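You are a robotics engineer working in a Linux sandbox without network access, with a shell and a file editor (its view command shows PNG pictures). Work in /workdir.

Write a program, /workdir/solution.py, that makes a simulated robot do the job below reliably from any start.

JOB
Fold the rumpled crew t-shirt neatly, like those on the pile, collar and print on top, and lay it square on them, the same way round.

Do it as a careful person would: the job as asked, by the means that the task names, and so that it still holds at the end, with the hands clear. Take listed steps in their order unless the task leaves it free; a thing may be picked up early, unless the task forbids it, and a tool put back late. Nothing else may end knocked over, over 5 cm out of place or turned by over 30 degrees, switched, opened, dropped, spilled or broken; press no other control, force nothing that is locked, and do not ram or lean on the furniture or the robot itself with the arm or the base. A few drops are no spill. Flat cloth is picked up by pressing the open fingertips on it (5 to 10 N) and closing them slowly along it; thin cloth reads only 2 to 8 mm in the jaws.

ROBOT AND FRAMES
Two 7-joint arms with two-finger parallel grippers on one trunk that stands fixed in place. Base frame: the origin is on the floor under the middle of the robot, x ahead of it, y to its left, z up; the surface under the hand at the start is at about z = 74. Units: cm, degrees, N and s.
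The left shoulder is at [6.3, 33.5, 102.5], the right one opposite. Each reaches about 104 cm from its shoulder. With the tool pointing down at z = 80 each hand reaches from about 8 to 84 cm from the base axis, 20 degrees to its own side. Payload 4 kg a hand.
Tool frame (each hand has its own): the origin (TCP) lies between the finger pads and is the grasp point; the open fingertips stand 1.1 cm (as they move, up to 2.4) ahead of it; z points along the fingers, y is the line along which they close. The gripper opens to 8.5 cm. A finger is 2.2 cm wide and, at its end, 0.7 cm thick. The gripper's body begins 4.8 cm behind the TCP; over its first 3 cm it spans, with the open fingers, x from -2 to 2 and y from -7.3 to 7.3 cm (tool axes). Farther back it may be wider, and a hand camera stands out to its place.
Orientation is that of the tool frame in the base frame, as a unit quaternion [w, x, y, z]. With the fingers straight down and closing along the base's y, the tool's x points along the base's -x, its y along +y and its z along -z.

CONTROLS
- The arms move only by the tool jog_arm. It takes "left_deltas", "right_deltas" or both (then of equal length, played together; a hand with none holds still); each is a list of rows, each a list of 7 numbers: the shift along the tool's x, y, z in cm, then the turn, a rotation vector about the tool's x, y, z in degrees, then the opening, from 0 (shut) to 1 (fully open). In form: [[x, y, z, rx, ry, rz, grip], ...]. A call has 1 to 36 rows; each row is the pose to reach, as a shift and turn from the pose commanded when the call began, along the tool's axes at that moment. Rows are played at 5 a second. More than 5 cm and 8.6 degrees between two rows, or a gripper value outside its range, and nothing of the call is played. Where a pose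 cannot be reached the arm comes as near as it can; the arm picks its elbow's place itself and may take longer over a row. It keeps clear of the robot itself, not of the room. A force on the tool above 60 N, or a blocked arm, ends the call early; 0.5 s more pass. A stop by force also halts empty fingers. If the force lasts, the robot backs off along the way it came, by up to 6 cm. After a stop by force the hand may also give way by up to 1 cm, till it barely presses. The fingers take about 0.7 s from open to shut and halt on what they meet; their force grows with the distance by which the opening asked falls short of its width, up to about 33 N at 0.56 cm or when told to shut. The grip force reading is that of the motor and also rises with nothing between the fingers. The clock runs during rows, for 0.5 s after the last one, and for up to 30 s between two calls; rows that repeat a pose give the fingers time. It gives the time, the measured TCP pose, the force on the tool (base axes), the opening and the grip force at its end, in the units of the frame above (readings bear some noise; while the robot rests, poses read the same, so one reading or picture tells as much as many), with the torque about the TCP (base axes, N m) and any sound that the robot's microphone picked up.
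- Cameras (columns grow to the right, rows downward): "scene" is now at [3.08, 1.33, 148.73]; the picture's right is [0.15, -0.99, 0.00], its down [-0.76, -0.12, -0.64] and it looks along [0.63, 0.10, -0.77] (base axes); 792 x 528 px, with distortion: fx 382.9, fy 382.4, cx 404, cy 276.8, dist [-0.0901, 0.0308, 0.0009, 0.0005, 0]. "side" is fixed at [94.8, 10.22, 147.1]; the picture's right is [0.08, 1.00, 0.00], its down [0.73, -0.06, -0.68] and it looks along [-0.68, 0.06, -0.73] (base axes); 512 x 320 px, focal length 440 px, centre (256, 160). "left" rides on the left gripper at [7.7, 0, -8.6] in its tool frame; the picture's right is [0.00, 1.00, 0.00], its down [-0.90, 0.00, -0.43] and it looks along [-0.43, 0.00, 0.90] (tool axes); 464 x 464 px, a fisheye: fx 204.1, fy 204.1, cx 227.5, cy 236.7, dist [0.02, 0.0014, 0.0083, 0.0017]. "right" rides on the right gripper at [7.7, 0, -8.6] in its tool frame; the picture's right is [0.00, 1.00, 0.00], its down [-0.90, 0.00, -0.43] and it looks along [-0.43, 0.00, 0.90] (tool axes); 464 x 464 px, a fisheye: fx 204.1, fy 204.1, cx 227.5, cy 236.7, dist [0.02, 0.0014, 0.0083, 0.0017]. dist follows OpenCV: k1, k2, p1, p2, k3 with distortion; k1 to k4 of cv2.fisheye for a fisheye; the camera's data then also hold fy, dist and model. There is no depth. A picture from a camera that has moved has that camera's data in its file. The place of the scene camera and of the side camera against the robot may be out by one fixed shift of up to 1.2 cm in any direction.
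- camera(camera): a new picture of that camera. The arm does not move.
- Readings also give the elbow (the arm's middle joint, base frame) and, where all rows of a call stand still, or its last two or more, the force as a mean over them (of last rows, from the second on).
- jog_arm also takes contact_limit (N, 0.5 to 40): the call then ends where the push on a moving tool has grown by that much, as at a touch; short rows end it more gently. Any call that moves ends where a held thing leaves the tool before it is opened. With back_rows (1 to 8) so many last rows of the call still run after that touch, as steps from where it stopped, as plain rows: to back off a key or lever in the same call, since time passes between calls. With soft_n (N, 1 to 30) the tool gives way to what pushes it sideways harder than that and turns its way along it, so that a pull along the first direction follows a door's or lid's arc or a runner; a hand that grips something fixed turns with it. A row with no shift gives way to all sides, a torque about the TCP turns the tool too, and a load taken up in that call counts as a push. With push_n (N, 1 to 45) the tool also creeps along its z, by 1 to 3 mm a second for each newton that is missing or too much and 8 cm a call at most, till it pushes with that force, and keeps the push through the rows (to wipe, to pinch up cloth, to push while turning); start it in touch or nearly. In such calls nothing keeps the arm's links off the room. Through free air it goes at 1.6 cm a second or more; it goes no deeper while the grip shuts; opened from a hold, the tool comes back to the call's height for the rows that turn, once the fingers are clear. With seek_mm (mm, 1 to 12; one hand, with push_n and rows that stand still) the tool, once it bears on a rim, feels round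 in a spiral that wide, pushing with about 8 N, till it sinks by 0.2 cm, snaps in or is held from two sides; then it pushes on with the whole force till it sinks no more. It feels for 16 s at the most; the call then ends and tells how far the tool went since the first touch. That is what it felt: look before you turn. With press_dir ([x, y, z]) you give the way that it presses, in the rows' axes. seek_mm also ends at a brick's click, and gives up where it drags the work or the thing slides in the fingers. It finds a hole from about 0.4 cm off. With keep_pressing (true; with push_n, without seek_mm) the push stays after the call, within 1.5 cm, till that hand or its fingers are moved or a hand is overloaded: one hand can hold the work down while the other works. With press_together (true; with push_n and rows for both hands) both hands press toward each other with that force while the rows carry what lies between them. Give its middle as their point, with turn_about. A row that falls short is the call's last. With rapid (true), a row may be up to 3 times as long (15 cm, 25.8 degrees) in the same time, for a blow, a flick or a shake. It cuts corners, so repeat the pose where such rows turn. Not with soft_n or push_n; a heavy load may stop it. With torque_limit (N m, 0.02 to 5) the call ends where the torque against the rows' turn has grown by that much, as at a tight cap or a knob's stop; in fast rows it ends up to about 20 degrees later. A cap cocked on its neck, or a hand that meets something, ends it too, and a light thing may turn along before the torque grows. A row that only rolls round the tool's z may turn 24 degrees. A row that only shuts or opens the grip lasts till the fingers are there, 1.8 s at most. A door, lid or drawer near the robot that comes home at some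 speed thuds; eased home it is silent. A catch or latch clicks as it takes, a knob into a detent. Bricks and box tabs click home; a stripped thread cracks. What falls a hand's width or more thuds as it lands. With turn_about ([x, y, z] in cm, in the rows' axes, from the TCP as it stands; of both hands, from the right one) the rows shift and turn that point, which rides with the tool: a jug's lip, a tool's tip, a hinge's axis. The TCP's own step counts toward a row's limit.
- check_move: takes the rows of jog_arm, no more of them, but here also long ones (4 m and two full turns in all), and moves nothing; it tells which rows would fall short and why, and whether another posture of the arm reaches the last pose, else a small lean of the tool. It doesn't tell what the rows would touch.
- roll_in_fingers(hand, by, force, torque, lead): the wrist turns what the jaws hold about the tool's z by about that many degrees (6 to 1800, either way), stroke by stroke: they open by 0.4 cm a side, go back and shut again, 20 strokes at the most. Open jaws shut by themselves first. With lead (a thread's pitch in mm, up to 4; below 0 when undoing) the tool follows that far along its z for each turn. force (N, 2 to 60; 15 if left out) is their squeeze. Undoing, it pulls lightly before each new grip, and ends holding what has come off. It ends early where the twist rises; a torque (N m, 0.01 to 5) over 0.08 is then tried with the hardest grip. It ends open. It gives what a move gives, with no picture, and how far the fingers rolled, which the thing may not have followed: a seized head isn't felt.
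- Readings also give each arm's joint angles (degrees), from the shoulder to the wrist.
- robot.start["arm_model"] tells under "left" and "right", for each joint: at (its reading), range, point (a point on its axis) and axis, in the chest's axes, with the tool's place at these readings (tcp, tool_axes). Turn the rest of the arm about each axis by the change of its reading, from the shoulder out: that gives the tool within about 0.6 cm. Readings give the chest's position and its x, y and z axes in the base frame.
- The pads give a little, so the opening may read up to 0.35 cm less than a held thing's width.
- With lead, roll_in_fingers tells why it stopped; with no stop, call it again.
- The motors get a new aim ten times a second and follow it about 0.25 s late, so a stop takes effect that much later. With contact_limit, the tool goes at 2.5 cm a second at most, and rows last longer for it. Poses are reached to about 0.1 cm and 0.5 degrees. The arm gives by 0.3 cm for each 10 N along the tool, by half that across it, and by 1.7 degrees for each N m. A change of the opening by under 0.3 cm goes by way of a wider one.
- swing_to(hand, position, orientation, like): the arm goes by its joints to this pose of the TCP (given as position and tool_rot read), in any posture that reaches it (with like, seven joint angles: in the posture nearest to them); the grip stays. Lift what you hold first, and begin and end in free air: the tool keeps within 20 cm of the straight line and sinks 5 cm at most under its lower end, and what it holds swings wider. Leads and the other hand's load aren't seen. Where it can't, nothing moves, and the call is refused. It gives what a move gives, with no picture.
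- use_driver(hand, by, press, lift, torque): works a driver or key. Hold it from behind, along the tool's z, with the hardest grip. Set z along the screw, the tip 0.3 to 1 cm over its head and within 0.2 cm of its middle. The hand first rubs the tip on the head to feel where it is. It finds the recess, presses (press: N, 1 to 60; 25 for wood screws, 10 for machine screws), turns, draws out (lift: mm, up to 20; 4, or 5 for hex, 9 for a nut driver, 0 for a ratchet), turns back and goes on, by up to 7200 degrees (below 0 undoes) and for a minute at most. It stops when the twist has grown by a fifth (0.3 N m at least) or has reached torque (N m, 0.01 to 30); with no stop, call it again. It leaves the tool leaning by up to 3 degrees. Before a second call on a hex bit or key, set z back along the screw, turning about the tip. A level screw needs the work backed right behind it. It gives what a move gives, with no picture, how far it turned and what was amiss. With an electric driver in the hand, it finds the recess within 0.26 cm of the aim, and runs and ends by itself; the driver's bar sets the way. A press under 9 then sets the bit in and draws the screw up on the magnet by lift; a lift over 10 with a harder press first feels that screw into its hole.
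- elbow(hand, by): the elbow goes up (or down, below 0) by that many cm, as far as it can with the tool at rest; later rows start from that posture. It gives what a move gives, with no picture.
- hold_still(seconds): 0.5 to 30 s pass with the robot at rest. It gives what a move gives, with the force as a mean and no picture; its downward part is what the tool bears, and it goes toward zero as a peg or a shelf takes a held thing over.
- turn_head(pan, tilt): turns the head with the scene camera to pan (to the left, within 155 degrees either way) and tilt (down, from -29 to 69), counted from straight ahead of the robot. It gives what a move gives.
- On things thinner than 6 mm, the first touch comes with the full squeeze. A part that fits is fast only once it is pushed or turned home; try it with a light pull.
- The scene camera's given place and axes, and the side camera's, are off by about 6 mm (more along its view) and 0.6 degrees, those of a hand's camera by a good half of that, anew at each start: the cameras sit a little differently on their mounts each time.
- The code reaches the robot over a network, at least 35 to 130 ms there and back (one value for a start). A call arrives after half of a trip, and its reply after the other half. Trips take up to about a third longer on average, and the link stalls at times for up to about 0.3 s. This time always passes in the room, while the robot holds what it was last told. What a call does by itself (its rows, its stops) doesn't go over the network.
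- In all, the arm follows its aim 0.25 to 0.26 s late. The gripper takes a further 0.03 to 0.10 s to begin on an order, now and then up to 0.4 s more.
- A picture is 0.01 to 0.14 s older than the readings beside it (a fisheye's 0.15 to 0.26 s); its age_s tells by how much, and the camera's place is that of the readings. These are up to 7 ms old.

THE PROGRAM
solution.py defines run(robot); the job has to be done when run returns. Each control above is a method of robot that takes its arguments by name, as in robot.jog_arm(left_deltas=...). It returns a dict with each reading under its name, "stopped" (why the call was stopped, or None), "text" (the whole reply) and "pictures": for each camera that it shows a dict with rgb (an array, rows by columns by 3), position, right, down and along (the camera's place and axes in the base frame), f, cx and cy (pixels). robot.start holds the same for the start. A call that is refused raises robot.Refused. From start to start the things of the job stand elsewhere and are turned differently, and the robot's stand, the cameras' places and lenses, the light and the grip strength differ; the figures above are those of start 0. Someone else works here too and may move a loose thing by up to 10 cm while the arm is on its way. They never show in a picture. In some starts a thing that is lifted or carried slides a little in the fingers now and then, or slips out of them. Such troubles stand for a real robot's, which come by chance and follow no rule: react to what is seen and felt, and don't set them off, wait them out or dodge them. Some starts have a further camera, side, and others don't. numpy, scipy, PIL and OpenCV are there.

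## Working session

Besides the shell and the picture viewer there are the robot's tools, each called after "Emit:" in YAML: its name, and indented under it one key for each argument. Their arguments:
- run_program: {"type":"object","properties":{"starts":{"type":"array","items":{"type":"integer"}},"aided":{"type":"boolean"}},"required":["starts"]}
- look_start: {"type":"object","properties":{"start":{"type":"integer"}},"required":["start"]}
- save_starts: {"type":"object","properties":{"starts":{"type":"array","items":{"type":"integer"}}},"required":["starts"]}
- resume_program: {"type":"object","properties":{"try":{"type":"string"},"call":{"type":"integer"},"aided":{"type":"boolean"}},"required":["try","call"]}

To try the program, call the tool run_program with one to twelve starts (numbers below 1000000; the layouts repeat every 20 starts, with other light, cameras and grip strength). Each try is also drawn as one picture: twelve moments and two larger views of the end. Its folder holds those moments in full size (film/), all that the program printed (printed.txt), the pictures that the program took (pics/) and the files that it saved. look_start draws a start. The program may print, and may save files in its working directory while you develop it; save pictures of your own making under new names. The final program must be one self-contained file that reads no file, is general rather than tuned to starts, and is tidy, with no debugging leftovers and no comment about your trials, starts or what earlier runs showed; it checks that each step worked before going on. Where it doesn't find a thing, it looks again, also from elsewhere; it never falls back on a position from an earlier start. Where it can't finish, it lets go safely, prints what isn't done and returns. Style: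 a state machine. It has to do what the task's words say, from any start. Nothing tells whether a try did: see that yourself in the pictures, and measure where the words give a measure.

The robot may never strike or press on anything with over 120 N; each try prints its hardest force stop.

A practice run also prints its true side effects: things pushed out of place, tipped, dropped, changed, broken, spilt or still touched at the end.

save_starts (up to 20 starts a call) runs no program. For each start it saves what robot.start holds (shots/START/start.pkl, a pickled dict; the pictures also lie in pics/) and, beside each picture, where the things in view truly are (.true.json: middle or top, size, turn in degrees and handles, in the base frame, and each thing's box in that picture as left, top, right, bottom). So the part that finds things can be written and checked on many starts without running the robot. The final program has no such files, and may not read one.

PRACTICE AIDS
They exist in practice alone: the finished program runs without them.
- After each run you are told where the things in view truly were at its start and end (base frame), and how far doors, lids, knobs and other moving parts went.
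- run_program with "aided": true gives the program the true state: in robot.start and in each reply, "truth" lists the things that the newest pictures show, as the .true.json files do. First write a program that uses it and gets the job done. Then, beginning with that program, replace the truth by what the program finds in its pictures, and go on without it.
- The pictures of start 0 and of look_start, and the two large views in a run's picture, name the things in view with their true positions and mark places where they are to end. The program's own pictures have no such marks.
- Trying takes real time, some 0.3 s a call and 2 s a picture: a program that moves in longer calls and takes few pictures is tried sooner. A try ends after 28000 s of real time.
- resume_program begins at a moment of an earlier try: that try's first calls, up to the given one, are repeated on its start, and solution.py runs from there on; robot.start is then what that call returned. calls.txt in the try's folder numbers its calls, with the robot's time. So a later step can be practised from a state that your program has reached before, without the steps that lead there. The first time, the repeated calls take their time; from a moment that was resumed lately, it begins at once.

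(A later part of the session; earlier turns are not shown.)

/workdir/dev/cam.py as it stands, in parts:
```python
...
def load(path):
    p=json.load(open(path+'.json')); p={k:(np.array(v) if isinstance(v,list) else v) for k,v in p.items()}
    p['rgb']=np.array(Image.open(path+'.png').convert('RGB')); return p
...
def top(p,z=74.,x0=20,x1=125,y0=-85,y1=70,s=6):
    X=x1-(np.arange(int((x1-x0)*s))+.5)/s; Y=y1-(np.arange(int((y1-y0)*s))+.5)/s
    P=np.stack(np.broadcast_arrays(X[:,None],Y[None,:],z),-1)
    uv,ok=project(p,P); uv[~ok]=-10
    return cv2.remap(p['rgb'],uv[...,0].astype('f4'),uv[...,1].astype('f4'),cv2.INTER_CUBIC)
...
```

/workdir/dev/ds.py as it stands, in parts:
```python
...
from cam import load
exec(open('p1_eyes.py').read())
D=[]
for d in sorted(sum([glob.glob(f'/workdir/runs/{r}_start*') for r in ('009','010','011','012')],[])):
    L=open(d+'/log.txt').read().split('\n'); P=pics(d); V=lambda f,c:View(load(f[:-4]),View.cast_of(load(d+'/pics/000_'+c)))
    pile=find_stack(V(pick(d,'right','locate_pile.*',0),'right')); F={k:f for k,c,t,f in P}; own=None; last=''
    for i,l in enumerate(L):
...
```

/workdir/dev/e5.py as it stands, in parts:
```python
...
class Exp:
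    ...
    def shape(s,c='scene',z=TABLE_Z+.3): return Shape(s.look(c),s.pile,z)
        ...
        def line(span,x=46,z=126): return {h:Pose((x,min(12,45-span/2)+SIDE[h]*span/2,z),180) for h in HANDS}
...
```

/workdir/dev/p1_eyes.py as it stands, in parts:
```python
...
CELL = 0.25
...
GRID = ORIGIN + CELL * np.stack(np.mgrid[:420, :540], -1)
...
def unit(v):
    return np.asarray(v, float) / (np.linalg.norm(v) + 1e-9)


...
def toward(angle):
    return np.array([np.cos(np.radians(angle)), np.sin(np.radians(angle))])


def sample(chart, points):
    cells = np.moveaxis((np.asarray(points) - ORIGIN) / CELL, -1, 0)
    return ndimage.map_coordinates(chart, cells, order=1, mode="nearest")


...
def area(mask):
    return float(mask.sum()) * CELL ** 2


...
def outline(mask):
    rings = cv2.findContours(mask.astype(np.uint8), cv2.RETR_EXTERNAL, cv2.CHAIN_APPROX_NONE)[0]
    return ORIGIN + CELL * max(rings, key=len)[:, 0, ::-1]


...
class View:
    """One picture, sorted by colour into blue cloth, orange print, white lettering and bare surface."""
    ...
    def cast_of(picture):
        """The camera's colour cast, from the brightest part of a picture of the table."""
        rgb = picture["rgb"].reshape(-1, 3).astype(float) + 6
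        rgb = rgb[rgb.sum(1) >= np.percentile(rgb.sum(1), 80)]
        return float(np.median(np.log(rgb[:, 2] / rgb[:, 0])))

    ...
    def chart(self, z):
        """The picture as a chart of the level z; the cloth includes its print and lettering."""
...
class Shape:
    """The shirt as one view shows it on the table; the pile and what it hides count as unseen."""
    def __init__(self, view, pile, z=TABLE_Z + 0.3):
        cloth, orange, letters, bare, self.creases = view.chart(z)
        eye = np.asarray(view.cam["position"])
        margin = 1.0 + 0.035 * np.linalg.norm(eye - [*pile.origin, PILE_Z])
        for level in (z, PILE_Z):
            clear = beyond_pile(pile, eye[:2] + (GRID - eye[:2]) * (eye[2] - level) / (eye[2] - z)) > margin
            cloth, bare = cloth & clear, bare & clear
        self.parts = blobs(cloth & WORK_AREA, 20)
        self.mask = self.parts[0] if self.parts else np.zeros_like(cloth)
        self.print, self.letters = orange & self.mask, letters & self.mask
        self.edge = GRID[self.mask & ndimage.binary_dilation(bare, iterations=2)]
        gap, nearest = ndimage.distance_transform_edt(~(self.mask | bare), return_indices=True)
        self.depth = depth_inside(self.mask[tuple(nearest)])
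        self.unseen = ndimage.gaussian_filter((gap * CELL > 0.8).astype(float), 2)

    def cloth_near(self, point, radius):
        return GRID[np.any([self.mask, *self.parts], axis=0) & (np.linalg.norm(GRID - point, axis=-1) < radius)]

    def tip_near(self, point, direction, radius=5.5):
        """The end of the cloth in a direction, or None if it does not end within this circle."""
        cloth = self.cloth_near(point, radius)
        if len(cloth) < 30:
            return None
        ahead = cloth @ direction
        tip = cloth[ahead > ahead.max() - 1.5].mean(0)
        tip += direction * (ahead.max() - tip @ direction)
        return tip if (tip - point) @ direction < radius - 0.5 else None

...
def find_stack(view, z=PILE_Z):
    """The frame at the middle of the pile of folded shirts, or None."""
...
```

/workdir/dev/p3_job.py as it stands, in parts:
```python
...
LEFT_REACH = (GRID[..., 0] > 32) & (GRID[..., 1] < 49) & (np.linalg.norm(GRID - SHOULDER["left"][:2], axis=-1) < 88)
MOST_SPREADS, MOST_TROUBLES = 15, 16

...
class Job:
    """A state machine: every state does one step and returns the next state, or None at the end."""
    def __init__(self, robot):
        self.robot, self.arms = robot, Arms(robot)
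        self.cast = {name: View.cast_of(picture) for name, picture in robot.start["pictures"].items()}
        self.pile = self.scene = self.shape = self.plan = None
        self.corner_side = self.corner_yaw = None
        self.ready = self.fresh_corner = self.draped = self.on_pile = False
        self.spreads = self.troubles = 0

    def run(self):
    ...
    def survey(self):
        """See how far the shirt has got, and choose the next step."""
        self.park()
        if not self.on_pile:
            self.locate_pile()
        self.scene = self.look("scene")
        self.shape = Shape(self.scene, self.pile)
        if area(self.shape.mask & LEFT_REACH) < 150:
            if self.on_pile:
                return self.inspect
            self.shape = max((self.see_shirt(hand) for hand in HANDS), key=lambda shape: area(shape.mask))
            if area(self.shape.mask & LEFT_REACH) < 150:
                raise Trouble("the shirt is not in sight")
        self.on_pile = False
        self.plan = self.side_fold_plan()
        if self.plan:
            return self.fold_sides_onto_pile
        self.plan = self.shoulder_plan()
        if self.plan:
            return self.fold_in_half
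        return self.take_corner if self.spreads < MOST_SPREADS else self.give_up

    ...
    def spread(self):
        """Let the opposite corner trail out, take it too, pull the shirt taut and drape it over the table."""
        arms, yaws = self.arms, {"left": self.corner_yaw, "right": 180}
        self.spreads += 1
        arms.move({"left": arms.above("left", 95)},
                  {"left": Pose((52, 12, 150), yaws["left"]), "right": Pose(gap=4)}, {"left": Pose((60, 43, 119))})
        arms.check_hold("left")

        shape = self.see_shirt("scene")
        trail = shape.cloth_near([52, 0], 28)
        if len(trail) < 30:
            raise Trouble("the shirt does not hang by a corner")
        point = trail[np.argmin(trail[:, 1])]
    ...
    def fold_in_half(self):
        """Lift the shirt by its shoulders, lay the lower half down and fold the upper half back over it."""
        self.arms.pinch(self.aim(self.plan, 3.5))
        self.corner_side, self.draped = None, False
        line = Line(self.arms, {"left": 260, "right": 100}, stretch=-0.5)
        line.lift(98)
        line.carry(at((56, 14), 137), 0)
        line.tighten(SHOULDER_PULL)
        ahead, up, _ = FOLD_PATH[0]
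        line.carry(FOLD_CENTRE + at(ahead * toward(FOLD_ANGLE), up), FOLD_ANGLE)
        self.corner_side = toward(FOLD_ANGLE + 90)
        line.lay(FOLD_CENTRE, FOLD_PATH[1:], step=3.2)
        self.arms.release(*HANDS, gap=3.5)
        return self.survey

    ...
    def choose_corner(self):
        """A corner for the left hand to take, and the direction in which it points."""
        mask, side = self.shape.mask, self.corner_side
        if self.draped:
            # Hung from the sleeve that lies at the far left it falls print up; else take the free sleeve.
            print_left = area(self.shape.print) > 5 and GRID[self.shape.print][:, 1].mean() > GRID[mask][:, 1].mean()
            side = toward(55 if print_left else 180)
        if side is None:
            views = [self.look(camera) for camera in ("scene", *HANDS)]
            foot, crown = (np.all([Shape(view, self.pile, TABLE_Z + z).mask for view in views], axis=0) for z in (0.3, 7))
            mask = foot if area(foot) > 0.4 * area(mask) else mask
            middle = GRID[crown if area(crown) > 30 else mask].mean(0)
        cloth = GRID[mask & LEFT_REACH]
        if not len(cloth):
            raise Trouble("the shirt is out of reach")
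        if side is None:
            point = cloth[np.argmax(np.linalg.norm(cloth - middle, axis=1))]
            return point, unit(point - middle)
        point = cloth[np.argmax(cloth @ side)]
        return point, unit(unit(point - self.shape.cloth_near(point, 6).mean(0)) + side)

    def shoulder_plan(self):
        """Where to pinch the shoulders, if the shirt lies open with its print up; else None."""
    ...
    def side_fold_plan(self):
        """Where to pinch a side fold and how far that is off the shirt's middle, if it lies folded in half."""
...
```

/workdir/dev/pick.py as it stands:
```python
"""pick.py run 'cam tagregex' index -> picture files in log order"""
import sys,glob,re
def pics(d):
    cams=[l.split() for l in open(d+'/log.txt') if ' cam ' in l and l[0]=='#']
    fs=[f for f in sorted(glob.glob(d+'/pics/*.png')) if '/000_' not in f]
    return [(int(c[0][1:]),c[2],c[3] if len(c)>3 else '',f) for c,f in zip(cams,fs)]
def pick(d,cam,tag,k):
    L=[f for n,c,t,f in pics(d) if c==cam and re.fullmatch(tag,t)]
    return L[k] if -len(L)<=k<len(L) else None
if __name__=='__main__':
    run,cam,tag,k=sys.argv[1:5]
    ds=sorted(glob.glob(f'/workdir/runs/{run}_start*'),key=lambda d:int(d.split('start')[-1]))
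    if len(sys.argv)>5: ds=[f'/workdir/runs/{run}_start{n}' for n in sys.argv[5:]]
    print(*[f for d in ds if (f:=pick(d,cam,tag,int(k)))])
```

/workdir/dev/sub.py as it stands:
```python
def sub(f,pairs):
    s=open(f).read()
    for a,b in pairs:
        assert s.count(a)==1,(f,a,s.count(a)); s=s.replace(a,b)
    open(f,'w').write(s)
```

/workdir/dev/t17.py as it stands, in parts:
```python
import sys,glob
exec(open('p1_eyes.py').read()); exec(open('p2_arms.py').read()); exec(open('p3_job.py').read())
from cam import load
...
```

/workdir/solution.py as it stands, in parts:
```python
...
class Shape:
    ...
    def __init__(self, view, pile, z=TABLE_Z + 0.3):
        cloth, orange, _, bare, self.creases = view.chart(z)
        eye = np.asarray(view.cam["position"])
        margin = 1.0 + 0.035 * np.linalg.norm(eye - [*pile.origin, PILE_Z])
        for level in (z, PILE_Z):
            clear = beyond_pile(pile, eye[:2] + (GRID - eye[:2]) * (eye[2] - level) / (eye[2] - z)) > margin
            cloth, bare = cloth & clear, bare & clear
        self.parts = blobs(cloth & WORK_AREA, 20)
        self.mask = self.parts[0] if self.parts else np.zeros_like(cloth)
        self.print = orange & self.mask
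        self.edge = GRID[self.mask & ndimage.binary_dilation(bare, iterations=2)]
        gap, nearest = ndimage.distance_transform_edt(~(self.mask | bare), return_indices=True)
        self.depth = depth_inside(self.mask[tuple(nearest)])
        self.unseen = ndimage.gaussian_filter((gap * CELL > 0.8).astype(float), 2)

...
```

View /tmp/a.png

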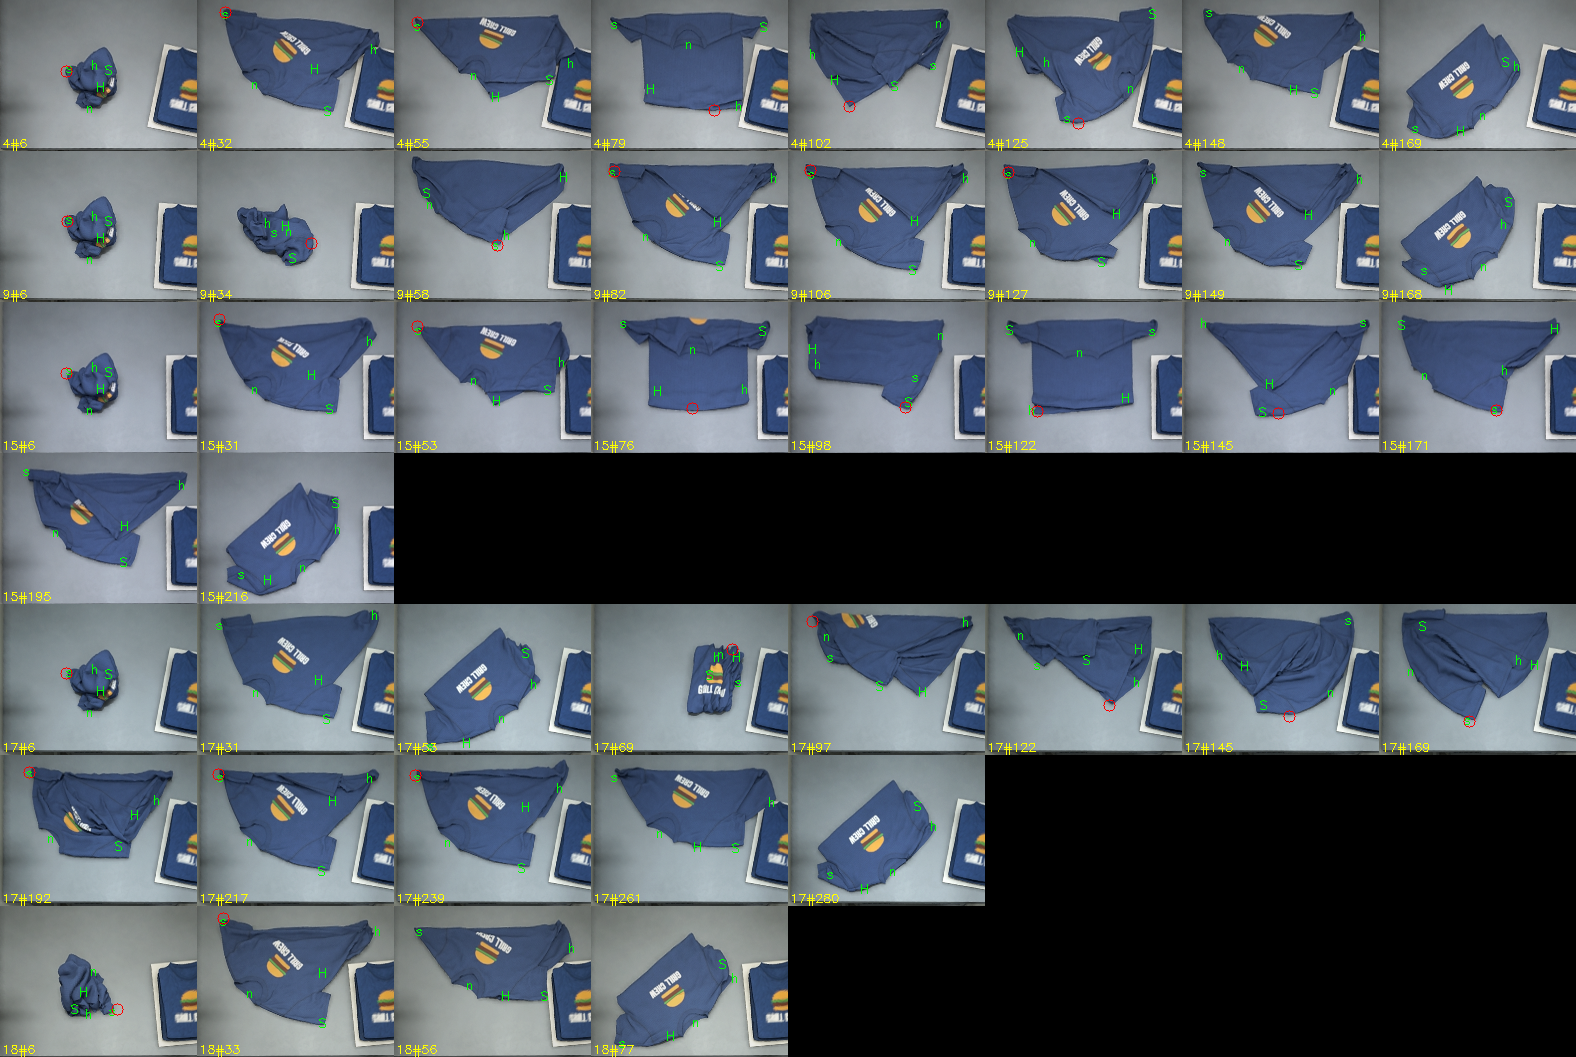

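```bash
cd /workdir/dev; cat > e13.py <<'EOF'
from sub import sub
sub('p1_eyes.py',[
("        self.print, self.letters = orange & self.mask, letters & self.mask\n","        self.print = orange & self.mask\n"),
("        cloth, orange, letters, bare, self.creases = view.chart(z)\n","        cloth, orange, _, bare, self.creases = view.chart(z)\n"),
('''    def tip_near(self, point''','''    def sharpest_corner(self, allowed, radius=6.0):
        """The place on the outline with the least cloth round it, nearer ones first; and where it points."""
        points = outline(self.mask)
        points = points[sample(allowed.astype(float), points) > 0.5]
        if not len(points):
            return None
        size = 2 * int(radius / CELL) + 1
        disc = cv2.getStructuringElement(cv2.MORPH_ELLIPSE, (size, size)).astype(np.float32)
        cover = cv2.filter2D((self.depth > 0).astype(np.float32), -1, disc / disc.sum())
        point = points[np.argmin(sample(cover + self.unseen, points) + 0.004 * points[:, 0])]
        return point, unit(point - self.cloth_near(point, radius).mean(0))

    def tip_near(self, point'''),
])
sub('p3_job.py',[
('''        if self.draped:
            # Hung from the sleeve that lies at the far left it falls print up; else take the free sleeve.
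            print_left = area(self.shape.print) > 5 and GRID[self.shape.print][:, 1].mean() > GRID[mask][:, 1].mean()
            side = toward(55 if print_left else 180)
        if side is None:
''','''        if self.draped:
            # The two corners it hung from lie along the far edge; try one of the others.
            corner = self.shape.sharpest_corner(LEFT_REACH & (GRID[..., 0] < GRID[mask][:, 0].max() - 15))
            if corner:
                return corner
        if side is None:
'''),
("        self.spreads = self.troubles = 0\n","        self.spreads = self.half_folds = self.troubles = 0\n"),
("MOST_SPREADS, MOST_TROUBLES = 15, 16","MOST_SPREADS, MOST_HALF_FOLDS, MOST_TROUBLES = 15, 2, 16"),
("        self.plan = self.shoulder_plan()\n        if self.plan:","        self.plan = self.shoulder_plan()\n        if self.plan and self.half_folds < MOST_HALF_FOLDS:"),
("        self.spreads += 1\n","        self.spreads, self.half_folds = self.spreads + 1, 0\n"),
("        self.corner_side, self.draped = None, False\n        line = Line","        self.corner_side, self.draped, self.half_folds = None, False, self.half_folds + 1\n        line = Line"),
])
EOF
python3 e13.py; cat > t20.py <<'EOF'
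import sys,glob,re
exec(open('p1_eyes.py').read()); exec(open('p2_arms.py').read()); exec(open('p3_job.py').read())
from cam import load, top
from pick import pick,pics
from PIL import Image
ims=[]
for d in [f'/workdir/runs/012_start{n}' for n in (4,6,9,11,15,17)]:
    P=pics(d); V=lambda f,c:View(load(f[:-4]),View.cast_of(load(d+'/pics/000_'+c)))
    pile=find_stack(V(pick(d,'right','locate_pile.*',0),'right')); J=Job.__new__(Job)
    for i,(n,c,t,f) in enumerate(P):
        if c=='scene' and t=='survey':
            J.shape=Shape(V(f,c),pile); m=J.shape.mask
            if GRID[m][:,0].max()<82 or J.side_fold_plan() or J.shoulder_plan(): continue
            J.draped=True; J.corner_side=None; p,dr=J.choose_corner()
            x0,x1,y0,y1,s=28,100,-38,56,2.1
            im=top(load(f[:-4]),74.3,x0,x1,y0,y1,s); im=np.clip(im*(170/np.percentile(im,85)),0,255).astype('u1')
            px=lambda p:(int((y1-p[1])*s),int((x1-p[0])*s))
            cv2.circle(im,px(p),5,(255,0,0),1); cv2.line(im,px(p),px(p+8*dr),(255,0,0),1)
            cv2.putText(im,f'{d.split("start")[-1]}#{n}',(2,im.shape[0]-4),0,.4,(255,255,0),1); ims.append(im)
while len(ims)%8: ims.append(ims[0]*0)
Image.fromarray(np.vstack([np.hstack(ims[i:i+8]) for i in range(0,len(ims),8)])).save('/tmp/a.png')
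EOF
timeout 560 python3 t20.py
```

```text
(no output)
```

View /tmp/a.png

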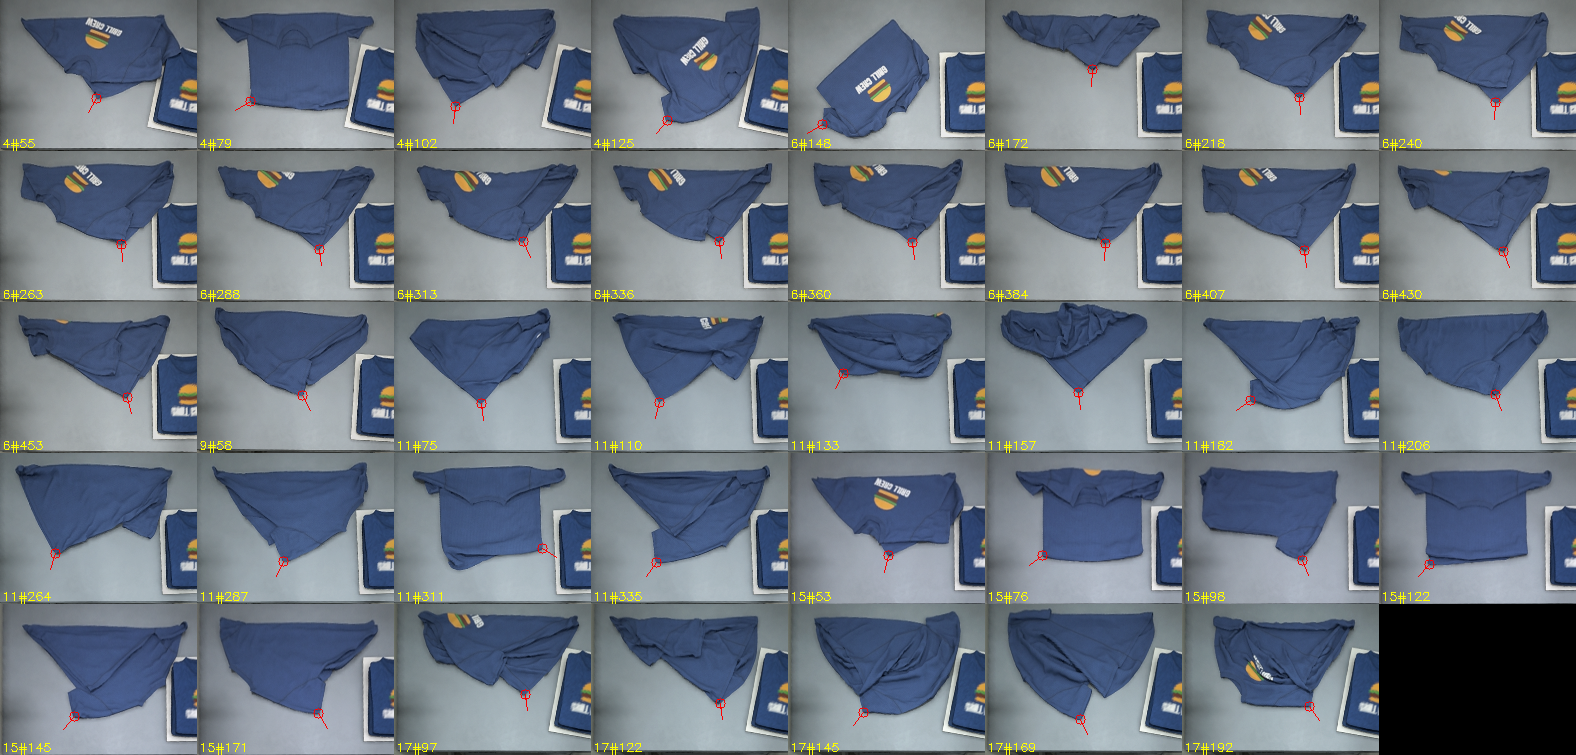

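```bash
cd /workdir/dev; cat > p0_doc.py <<'EOF'
"""Fold a rumpled t-shirt and lay it square on the pile of folded ones.

The hands take two opposite corners and drape the shirt over the table, print up. They lift it by
the shoulders and fold it in half, then lift it along one side fold and lower it onto the pile so
that both sides turn under. After every step the cameras show which step comes next.
"""
EOF
cat > final.sh <<'EOF'
cat p0_doc.py p1_eyes.py p2_arms.py p3_job.py > /workdir/solution.py
EOF
cat dry.py; sh final.sh; timeout 500 python3 dry.py 0 56 -30 -10 1 2>&1 | tail -30; python3 -m pyflakes /workdir/solution.py
```

```text
import sys,numpy as np
from fake import *
n=int(sys.argv[1]); pile=[float(x) for x in sys.argv[2:5]]
G={}; exec(open('/workdir/solution.py').read(),G); J=G['Job']; Frame=G['Frame']; tw=G['toward']
class Sh:
    def __init__(s,c,r=30):
        g=G['GRID']; s.mask=np.linalg.norm(g-c,axis=-1)<r; s.parts=[s.mask]; s.creases=s.mask*0.; s.print=np.linalg.norm(g-Frame((62,30),-45).world([0,19]),axis=-1)<4
    def tip_near(s,p,d): return p
    def cloth_near(s,p,r): return np.array([[57,7.]]+[[57,9.]]*40)
    def drift_from(s,*a): return np.zeros(2)
    def edge_near(s,p,*a): return p
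G['Shape']=lambda *a:Sh(np.array([57,10])); J.look=lambda *a:None
G['find_stack']=lambda *a:Frame(pile[:2],180+pile[2]); G['_flaw0']=lambda *a:None; G['packet_flaw']=G['packet_flaw'] if 'FORCE_FLAW' in G else lambda *a:None
C=[(np.array([51.5,1]),tw(-113)),(np.array([90,45.]),tw(55)),(np.array([44,-9.]),tw(-160)),(np.array([36,41.]),tw(130)),(np.array([66,24.]),tw(61)),(np.array([58,-8.]),tw(-90))]
k=[0]
def cc(s): k[0]+=1; print('  corner',C[k[0]%6][0]); return C[k[0]%6]
J.choose_corner=cc
import itertools
more=int(sys.argv[5]) if sys.argv[5:] else 1
q=itertools.cycle([(Frame((62,30),-43),1)]*more+[(Frame((62,30),-45),.2)]); G['find_collar']=lambda *a:next(q)
r=itertools.cycle([None]*(more+1)+[(Frame((44,5.5),41),35.5)]); G['find_fold']=lambda *a:next(r)
G['run'](Fake(n,lambda c,s:None))
get ready
survey
take corner
  corner [90. 45.]
spread
survey
fold in half
survey
fold sides onto pile
  !! arms near 17.9 L 1.9 [47.0, -9.0, 119.0] R 1.4 [54.0, -24.0, 124.0] tcp [42.0, -22.0, 91.0] relbow [41.0, -29.0, 126.0]
  !! arms near 16.3 L 2.2 [47.0, -0.0, 109.0] R 1.2 [52.0, -15.0, 115.0] tcp [44.0, -11.0, 89.0] relbow [44.0, -18.0, 113.0]
pat flat
inspect
done: the shirt is folded and lies square on the pile
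python3.13: No module named pyflakes
```

Emit:
run_program:
  starts: [200,321,443,564,686,708,830,951,1073,1194,1215,1338]
  aided: false

```text
start 200: the program ran to its end; ended at 186 s after 97 calls; force stops 0; side effects: none; picture: runs/013_start200/film.png
truly, at the start (base frame, cm): blue crew t-shirt middle [57.7, 14.7, 78.4], its own corners (two of the hem, then the upper outer ends) [[48.3, 13.9, 74.4], [58.7, 16.6, 74.2], [49.6, 2.2, 75.2], [50.8, 20.7, 74.1]], the middle of its top edge [68.6, 11.6, 74.5], 12% lying open
truly, at the end (base frame, cm): blue crew t-shirt middle [53.3, -33.7, 79.9], its own corners (two of the hem, then the upper outer ends) [[66.8, -28.6, 78.9], [68.4, -37.8, 78.9], [57.4, -30.7, 78.8], [59.0, -33.1, 80.6]], the middle of its top edge [70.5, -30.3, 78.9], 30% lying open; folded crew t-shirt middle [54.3, -33.7, 77.7], turned -79.0 degrees; folded crew t-shirt middle [54.5, -32.5, 75.7], turned -82.0 degrees
get ready
survey
take corner
spread
survey
fold in half
survey
fold sides onto pile
pat flat
inspect
done: the shirt is folded and lies square on the pile

start 321: the program ran to its end; ended at 752 s after 389 calls; force stops 0; side effects: none; picture: runs/013_start321/film.png
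truly, at the start (base frame, cm): blue crew t-shirt middle [59.3, 10.2, 78.4], its own corners (two of the hem, then the upper outer ends) [[68.7, 11.0, 74.4], [58.3, 8.4, 74.2], [67.4, 22.8, 75.2], [66.2, 4.3, 74.1]], the middle of its top edge [48.4, 13.4, 74.5], 12% lying open; folded crew t-shirt middle [56.0, -34.1, 77.7], turned -94.0 degrees; folded crew t-shirt middle [56.5, -34.2, 75.7], turned -96.0 degrees
truly, at the end (base frame, cm): blue crew t-shirt middle [78.9, 9.5, 74.6], its own corners (two of the hem, then the upper outer ends) [[82.5, 50.5, 74.2], [58.0, 12.7, 75.0], [91.0, -29.4, 74.9], [55.4, 26.7, 74.3]], the middle of its top edge [65.1, -9.3, 74.2], 57% lying open; folded crew t-shirt middle [56.0, -34.1, 77.7], turned -94.0 degrees; folded crew t-shirt middle [56.5, -34.2, 75.7], turned -96.0 degrees
get ready
survey
take corner
spread
survey
fold in half
survey
take corner
spread
survey
take corner
spread
survey
take corner
spread
survey
take corner
spread
survey
take corner
spread
survey
take corner
spread
survey
take corner
spread
survey
take corner
spread
survey
take corner
spread
survey
take corner
spread
survey
take corner
spread
survey
take corner
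spread
survey
take corner
spread
survey
take corner
spread
survey
give up
NOT DONE: the shirt is not folded and lying square on the pile

start 443: the program ran to its end; ended at 183 s after 95 calls; force stops 0; side effects: none; picture: runs/013_start443/film.png
truly, at the start (base frame, cm): blue crew t-shirt middle [57.7, 14.7, 78.4], its own corners (two of the hem, then the upper outer ends) [[48.3, 13.9, 74.4], [58.7, 16.6, 74.2], [49.6, 2.2, 75.2], [50.8, 20.7, 74.1]], the middle of its top edge [68.6, 11.6, 74.5], 12% lying open; folded crew t-shirt middle [56.4, -33.1, 77.7], turned -96.0 degrees; folded crew t-shirt middle [56.9, -33.3, 75.7], turned -99.0 degrees; shirt board middle [56.3, -32.9, 74.4], turned -98.0 degrees
truly, at the end (base frame, cm): blue crew t-shirt middle [55.4, -33.0, 79.9], its own corners (two of the hem, then the upper outer ends) [[70.4, -31.5, 78.9], [68.6, -41.8, 78.8], [59.2, -32.1, 78.8], [60.2, -35.1, 79.2]], the middle of its top edge [71.7, -34.6, 79.2], 29% lying open; folded crew t-shirt middle [56.4, -33.1, 77.7], turned -96.0 degrees; folded crew t-shirt middle [56.9, -33.3, 75.7], turned -99.0 degrees
get ready
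survey
take corner
spread
survey
fold in half
survey
fold sides onto pile
pat flat
inspect
done: the shirt is folded and lies square on the pile

start 564: the program ran to its end; ended at 176 s after 96 calls; force stops 0; side effects: none; picture: runs/013_start564/film.png
truly, at the start (base frame, cm): blue crew t-shirt middle [59.3, 10.2, 78.4], its own corners (two of the hem, then the upper outer ends) [[68.7, 11.1, 74.4], [58.3, 8.4, 74.2], [67.4, 22.8, 75.2], [66.2, 4.3, 74.1]], the middle of its top edge [48.4, 13.4, 74.5], 12% lying open; folded crew t-shirt middle [55.9, -33.7, 77.7], turned -100.0 degrees; folded crew t-shirt middle [56.3, -33.4, 75.7], turned -103.0 degrees; shirt board middle [55.8, -33.5, 74.4], turned -102.0 degrees
truly, at the end (base frame, cm): blue crew t-shirt middle [56.2, -34.0, 79.8], its own corners (two of the hem, then the upper outer ends) [[73.2, -29.2, 78.9], [70.0, -44.9, 78.9], [61.3, -32.7, 78.8], [58.6, -38.2, 79.2]], the middle of its top edge [72.5, -36.2, 79.2], 29% lying open; folded crew t-shirt middle [55.9, -33.7, 77.7], turned -100.0 degrees; folded crew t-shirt middle [56.3, -33.4, 75.7], turned -103.0 degrees
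get ready
survey
take corner
spread
survey
fold in half
survey
fold sides onto pile
pat flat
inspect
done: the shirt is folded and lies square on the pile

start 686: the program ran to its end; ended at 182 s after 93 calls; force stops 0; side effects: none; picture: runs/013_start686/film.png
truly, at the start (base frame, cm): blue crew t-shirt middle [59.3, 10.2, 78.4], its own corners (two of the hem, then the upper outer ends) [[68.7, 11.0, 74.4], [58.3, 8.4, 74.2], [67.4, 22.8, 75.2], [66.2, 4.3, 74.1]], the middle of its top edge [48.4, 13.4, 74.5], 12% lying open; folded crew t-shirt middle [55.5, -32.3, 77.7], turned -87.0 degrees; folded crew t-shirt middle [55.9, -31.6, 75.7], turned -90.0 degrees; shirt board middle [55.4, -32.0, 74.4], turned -89.0 degrees
truly, at the end (base frame, cm): blue crew t-shirt middle [55.3, -32.0, 79.9], its own corners (two of the hem, then the upper outer ends) [[70.9, -23.5, 79.9], [67.8, -36.0, 78.9], [62.3, -28.3, 78.8], [57.8, -33.9, 80.0]], the middle of its top edge [72.3, -30.8, 79.1], 29% lying open; folded crew t-shirt middle [55.5, -32.3, 77.7], turned -87.0 degrees; folded crew t-shirt middle [55.9, -31.6, 75.7], turned -90.0 degrees
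get ready
survey
take corner
spread
survey
fold in half
survey
fold sides onto pile
pat flat
inspect
done: the shirt is folded and lies square on the pile

start 708: the program ran to its end; ended at 193 s after 98 calls; force stops 0; side effects: none; picture: runs/013_start708/film.png
truly, at the start (base frame, cm): blue crew t-shirt middle [57.7, 14.7, 78.4], its own corners (two of the hem, then the upper outer ends) [[48.3, 13.9, 74.4], [58.7, 16.6, 74.2], [49.6, 2.2, 75.2], [50.8, 20.7, 74.1]], the middle of its top edge [68.6, 11.6, 74.5], 12% lying open
truly, at the end (base frame, cm): blue crew t-shirt middle [54.9, -38.0, 79.9], its own corners (two of the hem, then the upper outer ends) [[66.8, -29.4, 78.9], [70.0, -43.8, 78.8], [59.7, -36.8, 78.8], [57.6, -39.8, 80.4]], the middle of its top edge [71.6, -35.7, 79.1], 29% lying open; folded crew t-shirt middle [54.9, -37.9, 77.7], turned -85.0 degrees; folded crew t-shirt middle [55.2, -37.0, 75.7], turned -87.0 degrees
get ready
survey
take corner
spread
survey
fold in half
survey
fold sides onto pile
pat flat
inspect
done: the shirt is folded and lies square on the pile

start 830: the program ran to its end; ended at 171 s after 92 calls; force stops 0; side effects: none; picture: runs/013_start830/film.png
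truly, at the start (base frame, cm): blue crew t-shirt middle [59.3, 10.2, 78.4], its own corners (two of the hem, then the upper outer ends) [[68.7, 11.1, 74.4], [58.3, 8.4, 74.2], [67.4, 22.8, 75.2], [66.2, 4.3, 74.1]], the middle of its top edge [48.4, 13.4, 74.5], 12% lying open; folded crew t-shirt middle [53.2, -38.9, 77.7], turned -95.0 degrees; folded crew t-shirt middle [53.7, -39.1, 75.7], turned -98.0 degrees; shirt board middle [53.1, -38.6, 74.4], turned -96.0 degrees
truly, at the end (base frame, cm): blue crew t-shirt middle [53.5, -38.5, 79.7], its own corners (two of the hem, then the upper outer ends) [[69.0, -30.8, 79.6], [66.1, -46.0, 78.9], [60.4, -36.8, 78.8], [56.3, -41.8, 79.4]], the middle of its top edge [70.5, -39.4, 78.9], 30% lying open; folded crew t-shirt middle [53.2, -38.9, 77.7], turned -95.0 degrees; folded crew t-shirt middle [53.7, -39.1, 75.7], turned -98.0 degrees
get ready
survey
take corner
spread
survey
fold in half
survey
fold sides onto pile
pat flat
inspect
done: the shirt is folded and lies square on the pile

start 951: the program ran to its end; ended at 180 s after 96 calls; force stops 0; side effects: none; picture: runs/013_start951/film.png
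truly, at the start (base frame, cm): blue crew t-shirt middle [57.7, 14.7, 78.4], its own corners (two of the hem, then the upper outer ends) [[48.3, 13.9, 74.4], [58.7, 16.6, 74.2], [49.6, 2.2, 75.2], [50.8, 20.7, 74.1]], the middle of its top edge [68.6, 11.6, 74.5], 12% lying open
truly, at the end (base frame, cm): blue crew t-shirt middle [52.2, -37.5, 79.9], its own corners (two of the hem, then the upper outer ends) [[66.6, -29.8, 78.9], [64.3, -41.7, 79.6], [56.3, -34.0, 78.9], [59.5, -38.6, 79.7]], the middle of its top edge [70.0, -37.2, 78.9], 30% lying open; folded crew t-shirt middle [53.2, -38.1, 77.7], turned -87.0 degrees; folded crew t-shirt middle [53.6, -37.4, 75.7], turned -89.0 degrees
get ready
survey
take corner
spread
survey
fold in half
survey
fold sides onto pile
pat flat
inspect
done: the shirt is folded and lies square on the pile

start 1073: the program ran to its end; ended at 175 s after 95 calls; force stops 0; side effects: none; picture: runs/013_start1073/film.png
truly, at the start (base frame, cm): blue crew t-shirt middle [57.7, 14.8, 78.4], its own corners (two of the hem, then the upper outer ends) [[48.3, 13.9, 74.4], [58.7, 16.6, 74.2], [49.6, 2.2, 75.2], [50.8, 20.7, 74.1]], the middle of its top edge [68.6, 11.6, 74.5], 12% lying open; folded crew t-shirt middle [53.9, -36.2, 77.7], turned -92.0 degrees; folded crew t-shirt middle [54.4, -36.2, 75.7], turned -95.0 degrees; shirt board middle [53.7, -36.0, 74.4], turned -93.0 degrees
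truly, at the end (base frame, cm): blue crew t-shirt middle [54.3, -36.2, 79.8], its own corners (two of the hem, then the upper outer ends) [[71.1, -33.2, 79.5], [69.9, -44.9, 78.9], [56.1, -33.3, 78.8], [58.7, -39.7, 79.3]], the middle of its top edge [69.4, -37.0, 79.3], 30% lying open; folded crew t-shirt middle [53.9, -36.2, 77.7], turned -92.0 degrees; folded crew t-shirt middle [54.4, -36.2, 75.7], turned -95.0 degrees
get ready
survey
take corner
spread
survey
fold in half
survey
fold sides onto pile
pat flat
inspect
done: the shirt is folded and lies square on the pile

start 1194: the program ran to its end; ended at 186 s after 94 calls; force stops 0; side effects: none; picture: runs/013_start1194/film.png
truly, at the start (base frame, cm): blue crew t-shirt middle [57.7, 14.8, 78.4], its own corners (two of the hem, then the upper outer ends) [[48.3, 13.9, 74.4], [58.7, 16.6, 74.2], [49.6, 2.2, 75.2], [50.8, 20.7, 74.1]], the middle of its top edge [68.6, 11.6, 74.5], 12% lying open; folded crew t-shirt middle [55.8, -30.5, 77.7], turned -99.0 degrees; folded crew t-shirt middle [56.2, -30.3, 75.7], turned -102.0 degrees; shirt board middle [55.7, -30.3, 74.4], turned -101.0 degrees
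truly, at the end (base frame, cm): blue crew t-shirt middle [54.3, -30.0, 79.9], its own corners (two of the hem, then the upper outer ends) [[67.4, -29.3, 78.8], [65.1, -35.8, 78.8], [60.0, -27.8, 78.8], [60.0, -34.5, 80.1]], the middle of its top edge [71.7, -33.6, 78.9], 30% lying open; folded crew t-shirt middle [55.8, -30.5, 77.7], turned -99.0 degrees
get ready
survey
take corner
spread
survey
fold in half
survey
fold sides onto pile
pat flat
inspect
done: the shirt is folded and lies square on the pile

start 1215: the program ran to its end; ended at 182 s after 95 calls; force stops 0; side effects: none; picture: runs/013_start1215/film.png
truly, at the start (base frame, cm): blue crew t-shirt middle [59.3, 10.2, 78.4], its own corners (two of the hem, then the upper outer ends) [[68.7, 11.1, 74.4], [58.3, 8.4, 74.2], [67.4, 22.8, 75.2], [66.2, 4.3, 74.1]], the middle of its top edge [48.4, 13.4, 74.5], 12% lying open; folded crew t-shirt middle [55.7, -38.5, 77.7], turned -88.0 degrees; folded crew t-shirt middle [56.2, -38.0, 75.7], turned -91.0 degrees
truly, at the end (base frame, cm): blue crew t-shirt middle [54.9, -38.0, 79.8], its own corners (two of the hem, then the upper outer ends) [[68.6, -37.6, 78.9], [69.6, -46.2, 78.9], [60.9, -35.5, 78.8], [59.0, -40.1, 79.4]], the middle of its top edge [72.1, -37.0, 78.9], 30% lying open; folded crew t-shirt middle [55.7, -38.5, 77.7], turned -88.0 degrees; folded crew t-shirt middle [56.2, -38.0, 75.7], turned -91.0 degrees
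get ready
survey
take corner
spread
survey
fold in half
survey
fold sides onto pile
pat flat
inspect
done: the shirt is folded and lies square on the pile

start 1338: the program ran to its end; ended at 185 s after 95 calls; force stops 0; side effects: none; picture: runs/013_start1338/film.png
truly, at the start (base frame, cm): blue crew t-shirt middle [57.7, 14.7, 78.4], its own corners (two of the hem, then the upper outer ends) [[48.3, 13.9, 74.4], [58.7, 16.6, 74.2], [49.6, 2.2, 75.2], [50.8, 20.7, 74.1]], the middle of its top edge [68.6, 11.6, 74.5], 12% lying open
truly, at the end (base frame, cm): blue crew t-shirt middle [54.0, -35.6, 79.9], its own corners (two of the hem, then the upper outer ends) [[65.8, -30.5, 78.8], [66.9, -39.8, 78.9], [59.9, -33.4, 78.8], [60.0, -38.1, 80.0]], the middle of its top edge [71.8, -33.4, 78.9], 30% lying open; folded crew t-shirt middle [54.8, -35.6, 77.7], turned -84.0 degrees; folded crew t-shirt middle [55.1, -34.6, 75.7], turned -86.0 degrees
get ready
survey
take corner
spread
survey
fold in half
survey
fold sides onto pile
pat flat
inspect
done: the shirt is folded and lies square on the pile
```

```bash
cd /workdir/dev; timeout 550 python3 meas.py 013 2>&1 | tail -30; ls /workdir/runs/013_start321/pics | grep png | head -40; head -50 /workdir/runs/013_start321/calls.txt | cut -c1-200
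```

```text
200 u [-14.7  14.4] v [-16.2  16.2] box [-15.6 -17.6] [15.5 16.6] print [-0.9  0.1] 52 area 931
321 u [-12.   12.7] v [-15.2  16. ] box [-12.4 -16. ] [13.1 16.3] print [0.3 0.9] 45 area 775
443 u [-14.4  15.2] v [-15.5  16.4] box [-14.9 -16.6] [16.4 16.7] print [-0.6  0.2] 50 area 944
564 u [-14.3  14.7] v [-17.   16.3] box [-14.8 -18.4] [15.1 16.7] print [-0.4  0.5] 52 area 956
686 u [-14.5  14.1] v [-16.8  16.5] box [-14.9 -18.1] [14.8 16.9] print [0.3 0.8] 46 area 940
708 u [-14.6  14.9] v [-16.7  16.6] box [-15.  -18.2] [15.5 17. ] print [-1.   0.3] 47 area 969
830 u [-14.8  14.3] v [-17.   16.5] box [-15.2 -18.6] [14.6 16.9] print [-0.4 -0.2] 48 area 966
951 u [-14.9  13.8] v [-16.4  16.4] box [-15.8 -17.6] [14.3 17.2] print [-0.4 -0.3] 51 area 947
1073 u [-14.1  14.5] v [-17.2  16.6] box [-14.6 -18.3] [14.9 17.1] print [-0.4  1.2] 51 area 967
1194 u [-14.2  13.6] v [-16.1  16.3] box [-14.8 -17.4] [14. 17.] print [-0.1 -0.4] 43 area 909
1215 u [-15.1  14.3] v [-16.4  16.7] box [-16.  -17.7] [14.9 17.1] print [-1.   0.9] 49 area 971
1338 u [-14.7  14.5] v [-17.   16.4] box [-15.1 -18.3] [15.7 16.8] print [-0.6 -1. ] 49 area 968
000_left.png
000_right.png
000_scene.png
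000_side.png
007_right.png
008_scene.png
009_scene.png
010_left.png
011_right.png
013_left.png
021_scene.png
023_right.png
038_right.png
039_scene.png
041_left.png
042_right.png
059_right.png
060_scene.png
062_left.png
071_scene.png
073_right.png
090_right.png
091_scene.png
093_left.png
101_scene.png
103_right.png
119_right.png
120_scene.png
122_left.png
129_scene.png
131_right.png
146_right.png
147_scene.png
149_left.png
157_scene.png
159_right.png
173_right.png
174_scene.png
176_left.png
183_scene.png
1 9.5 s swing_to
2 17.7 s swing_to
3 18.9 s turn_head
4 19.7 s jog_arm
5 19.8 s camera
6 20.0 s camera
7 20.2 s camera
8 20.3 s camera
9 20.4 s camera
10 23.9 s jog_arm
11 24.0 s camera
12 25.7 s jog_arm
13 26.9 s jog_arm
14 28.1 s jog_arm
15 29.4 s jog_arm
16 35.6 s jog_arm
17 35.7 s camera
18 38.9 s jog_arm
19 39.0 s camera
20 40.5 s jog_arm
21 41.6 s jog_arm
22 47.4 s jog_arm
23 50.6 s jog_arm
24 51.5 s jog_arm
25 52.3 s jog_arm
26 53.1 s jog_arm
27 57.3 s jog_arm
28 60.1 s jog_arm
29 63.7 s jog_arm
30 63.8 s camera
31 63.9 s camera
32 67.8 s jog_arm
33 67.8 s camera
34 68.1 s camera
35 69.8 s jog_arm
36 71.0 s jog_arm
37 72.2 s jog_arm
38 78.0 s jog_arm
39 79.8 s jog_arm
40 82.8 s jog_arm
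41 84.6 s jog_arm
42 87.0 s jog_arm
43 94.3 s jog_arm
44 96.1 s jog_arm
45 100.2 s jog_arm
46 100.3 s camera
47 100.5 s camera
48 103.3 s jog_arm
49 103.4 s camera
50 104.9 s jog_arm
```

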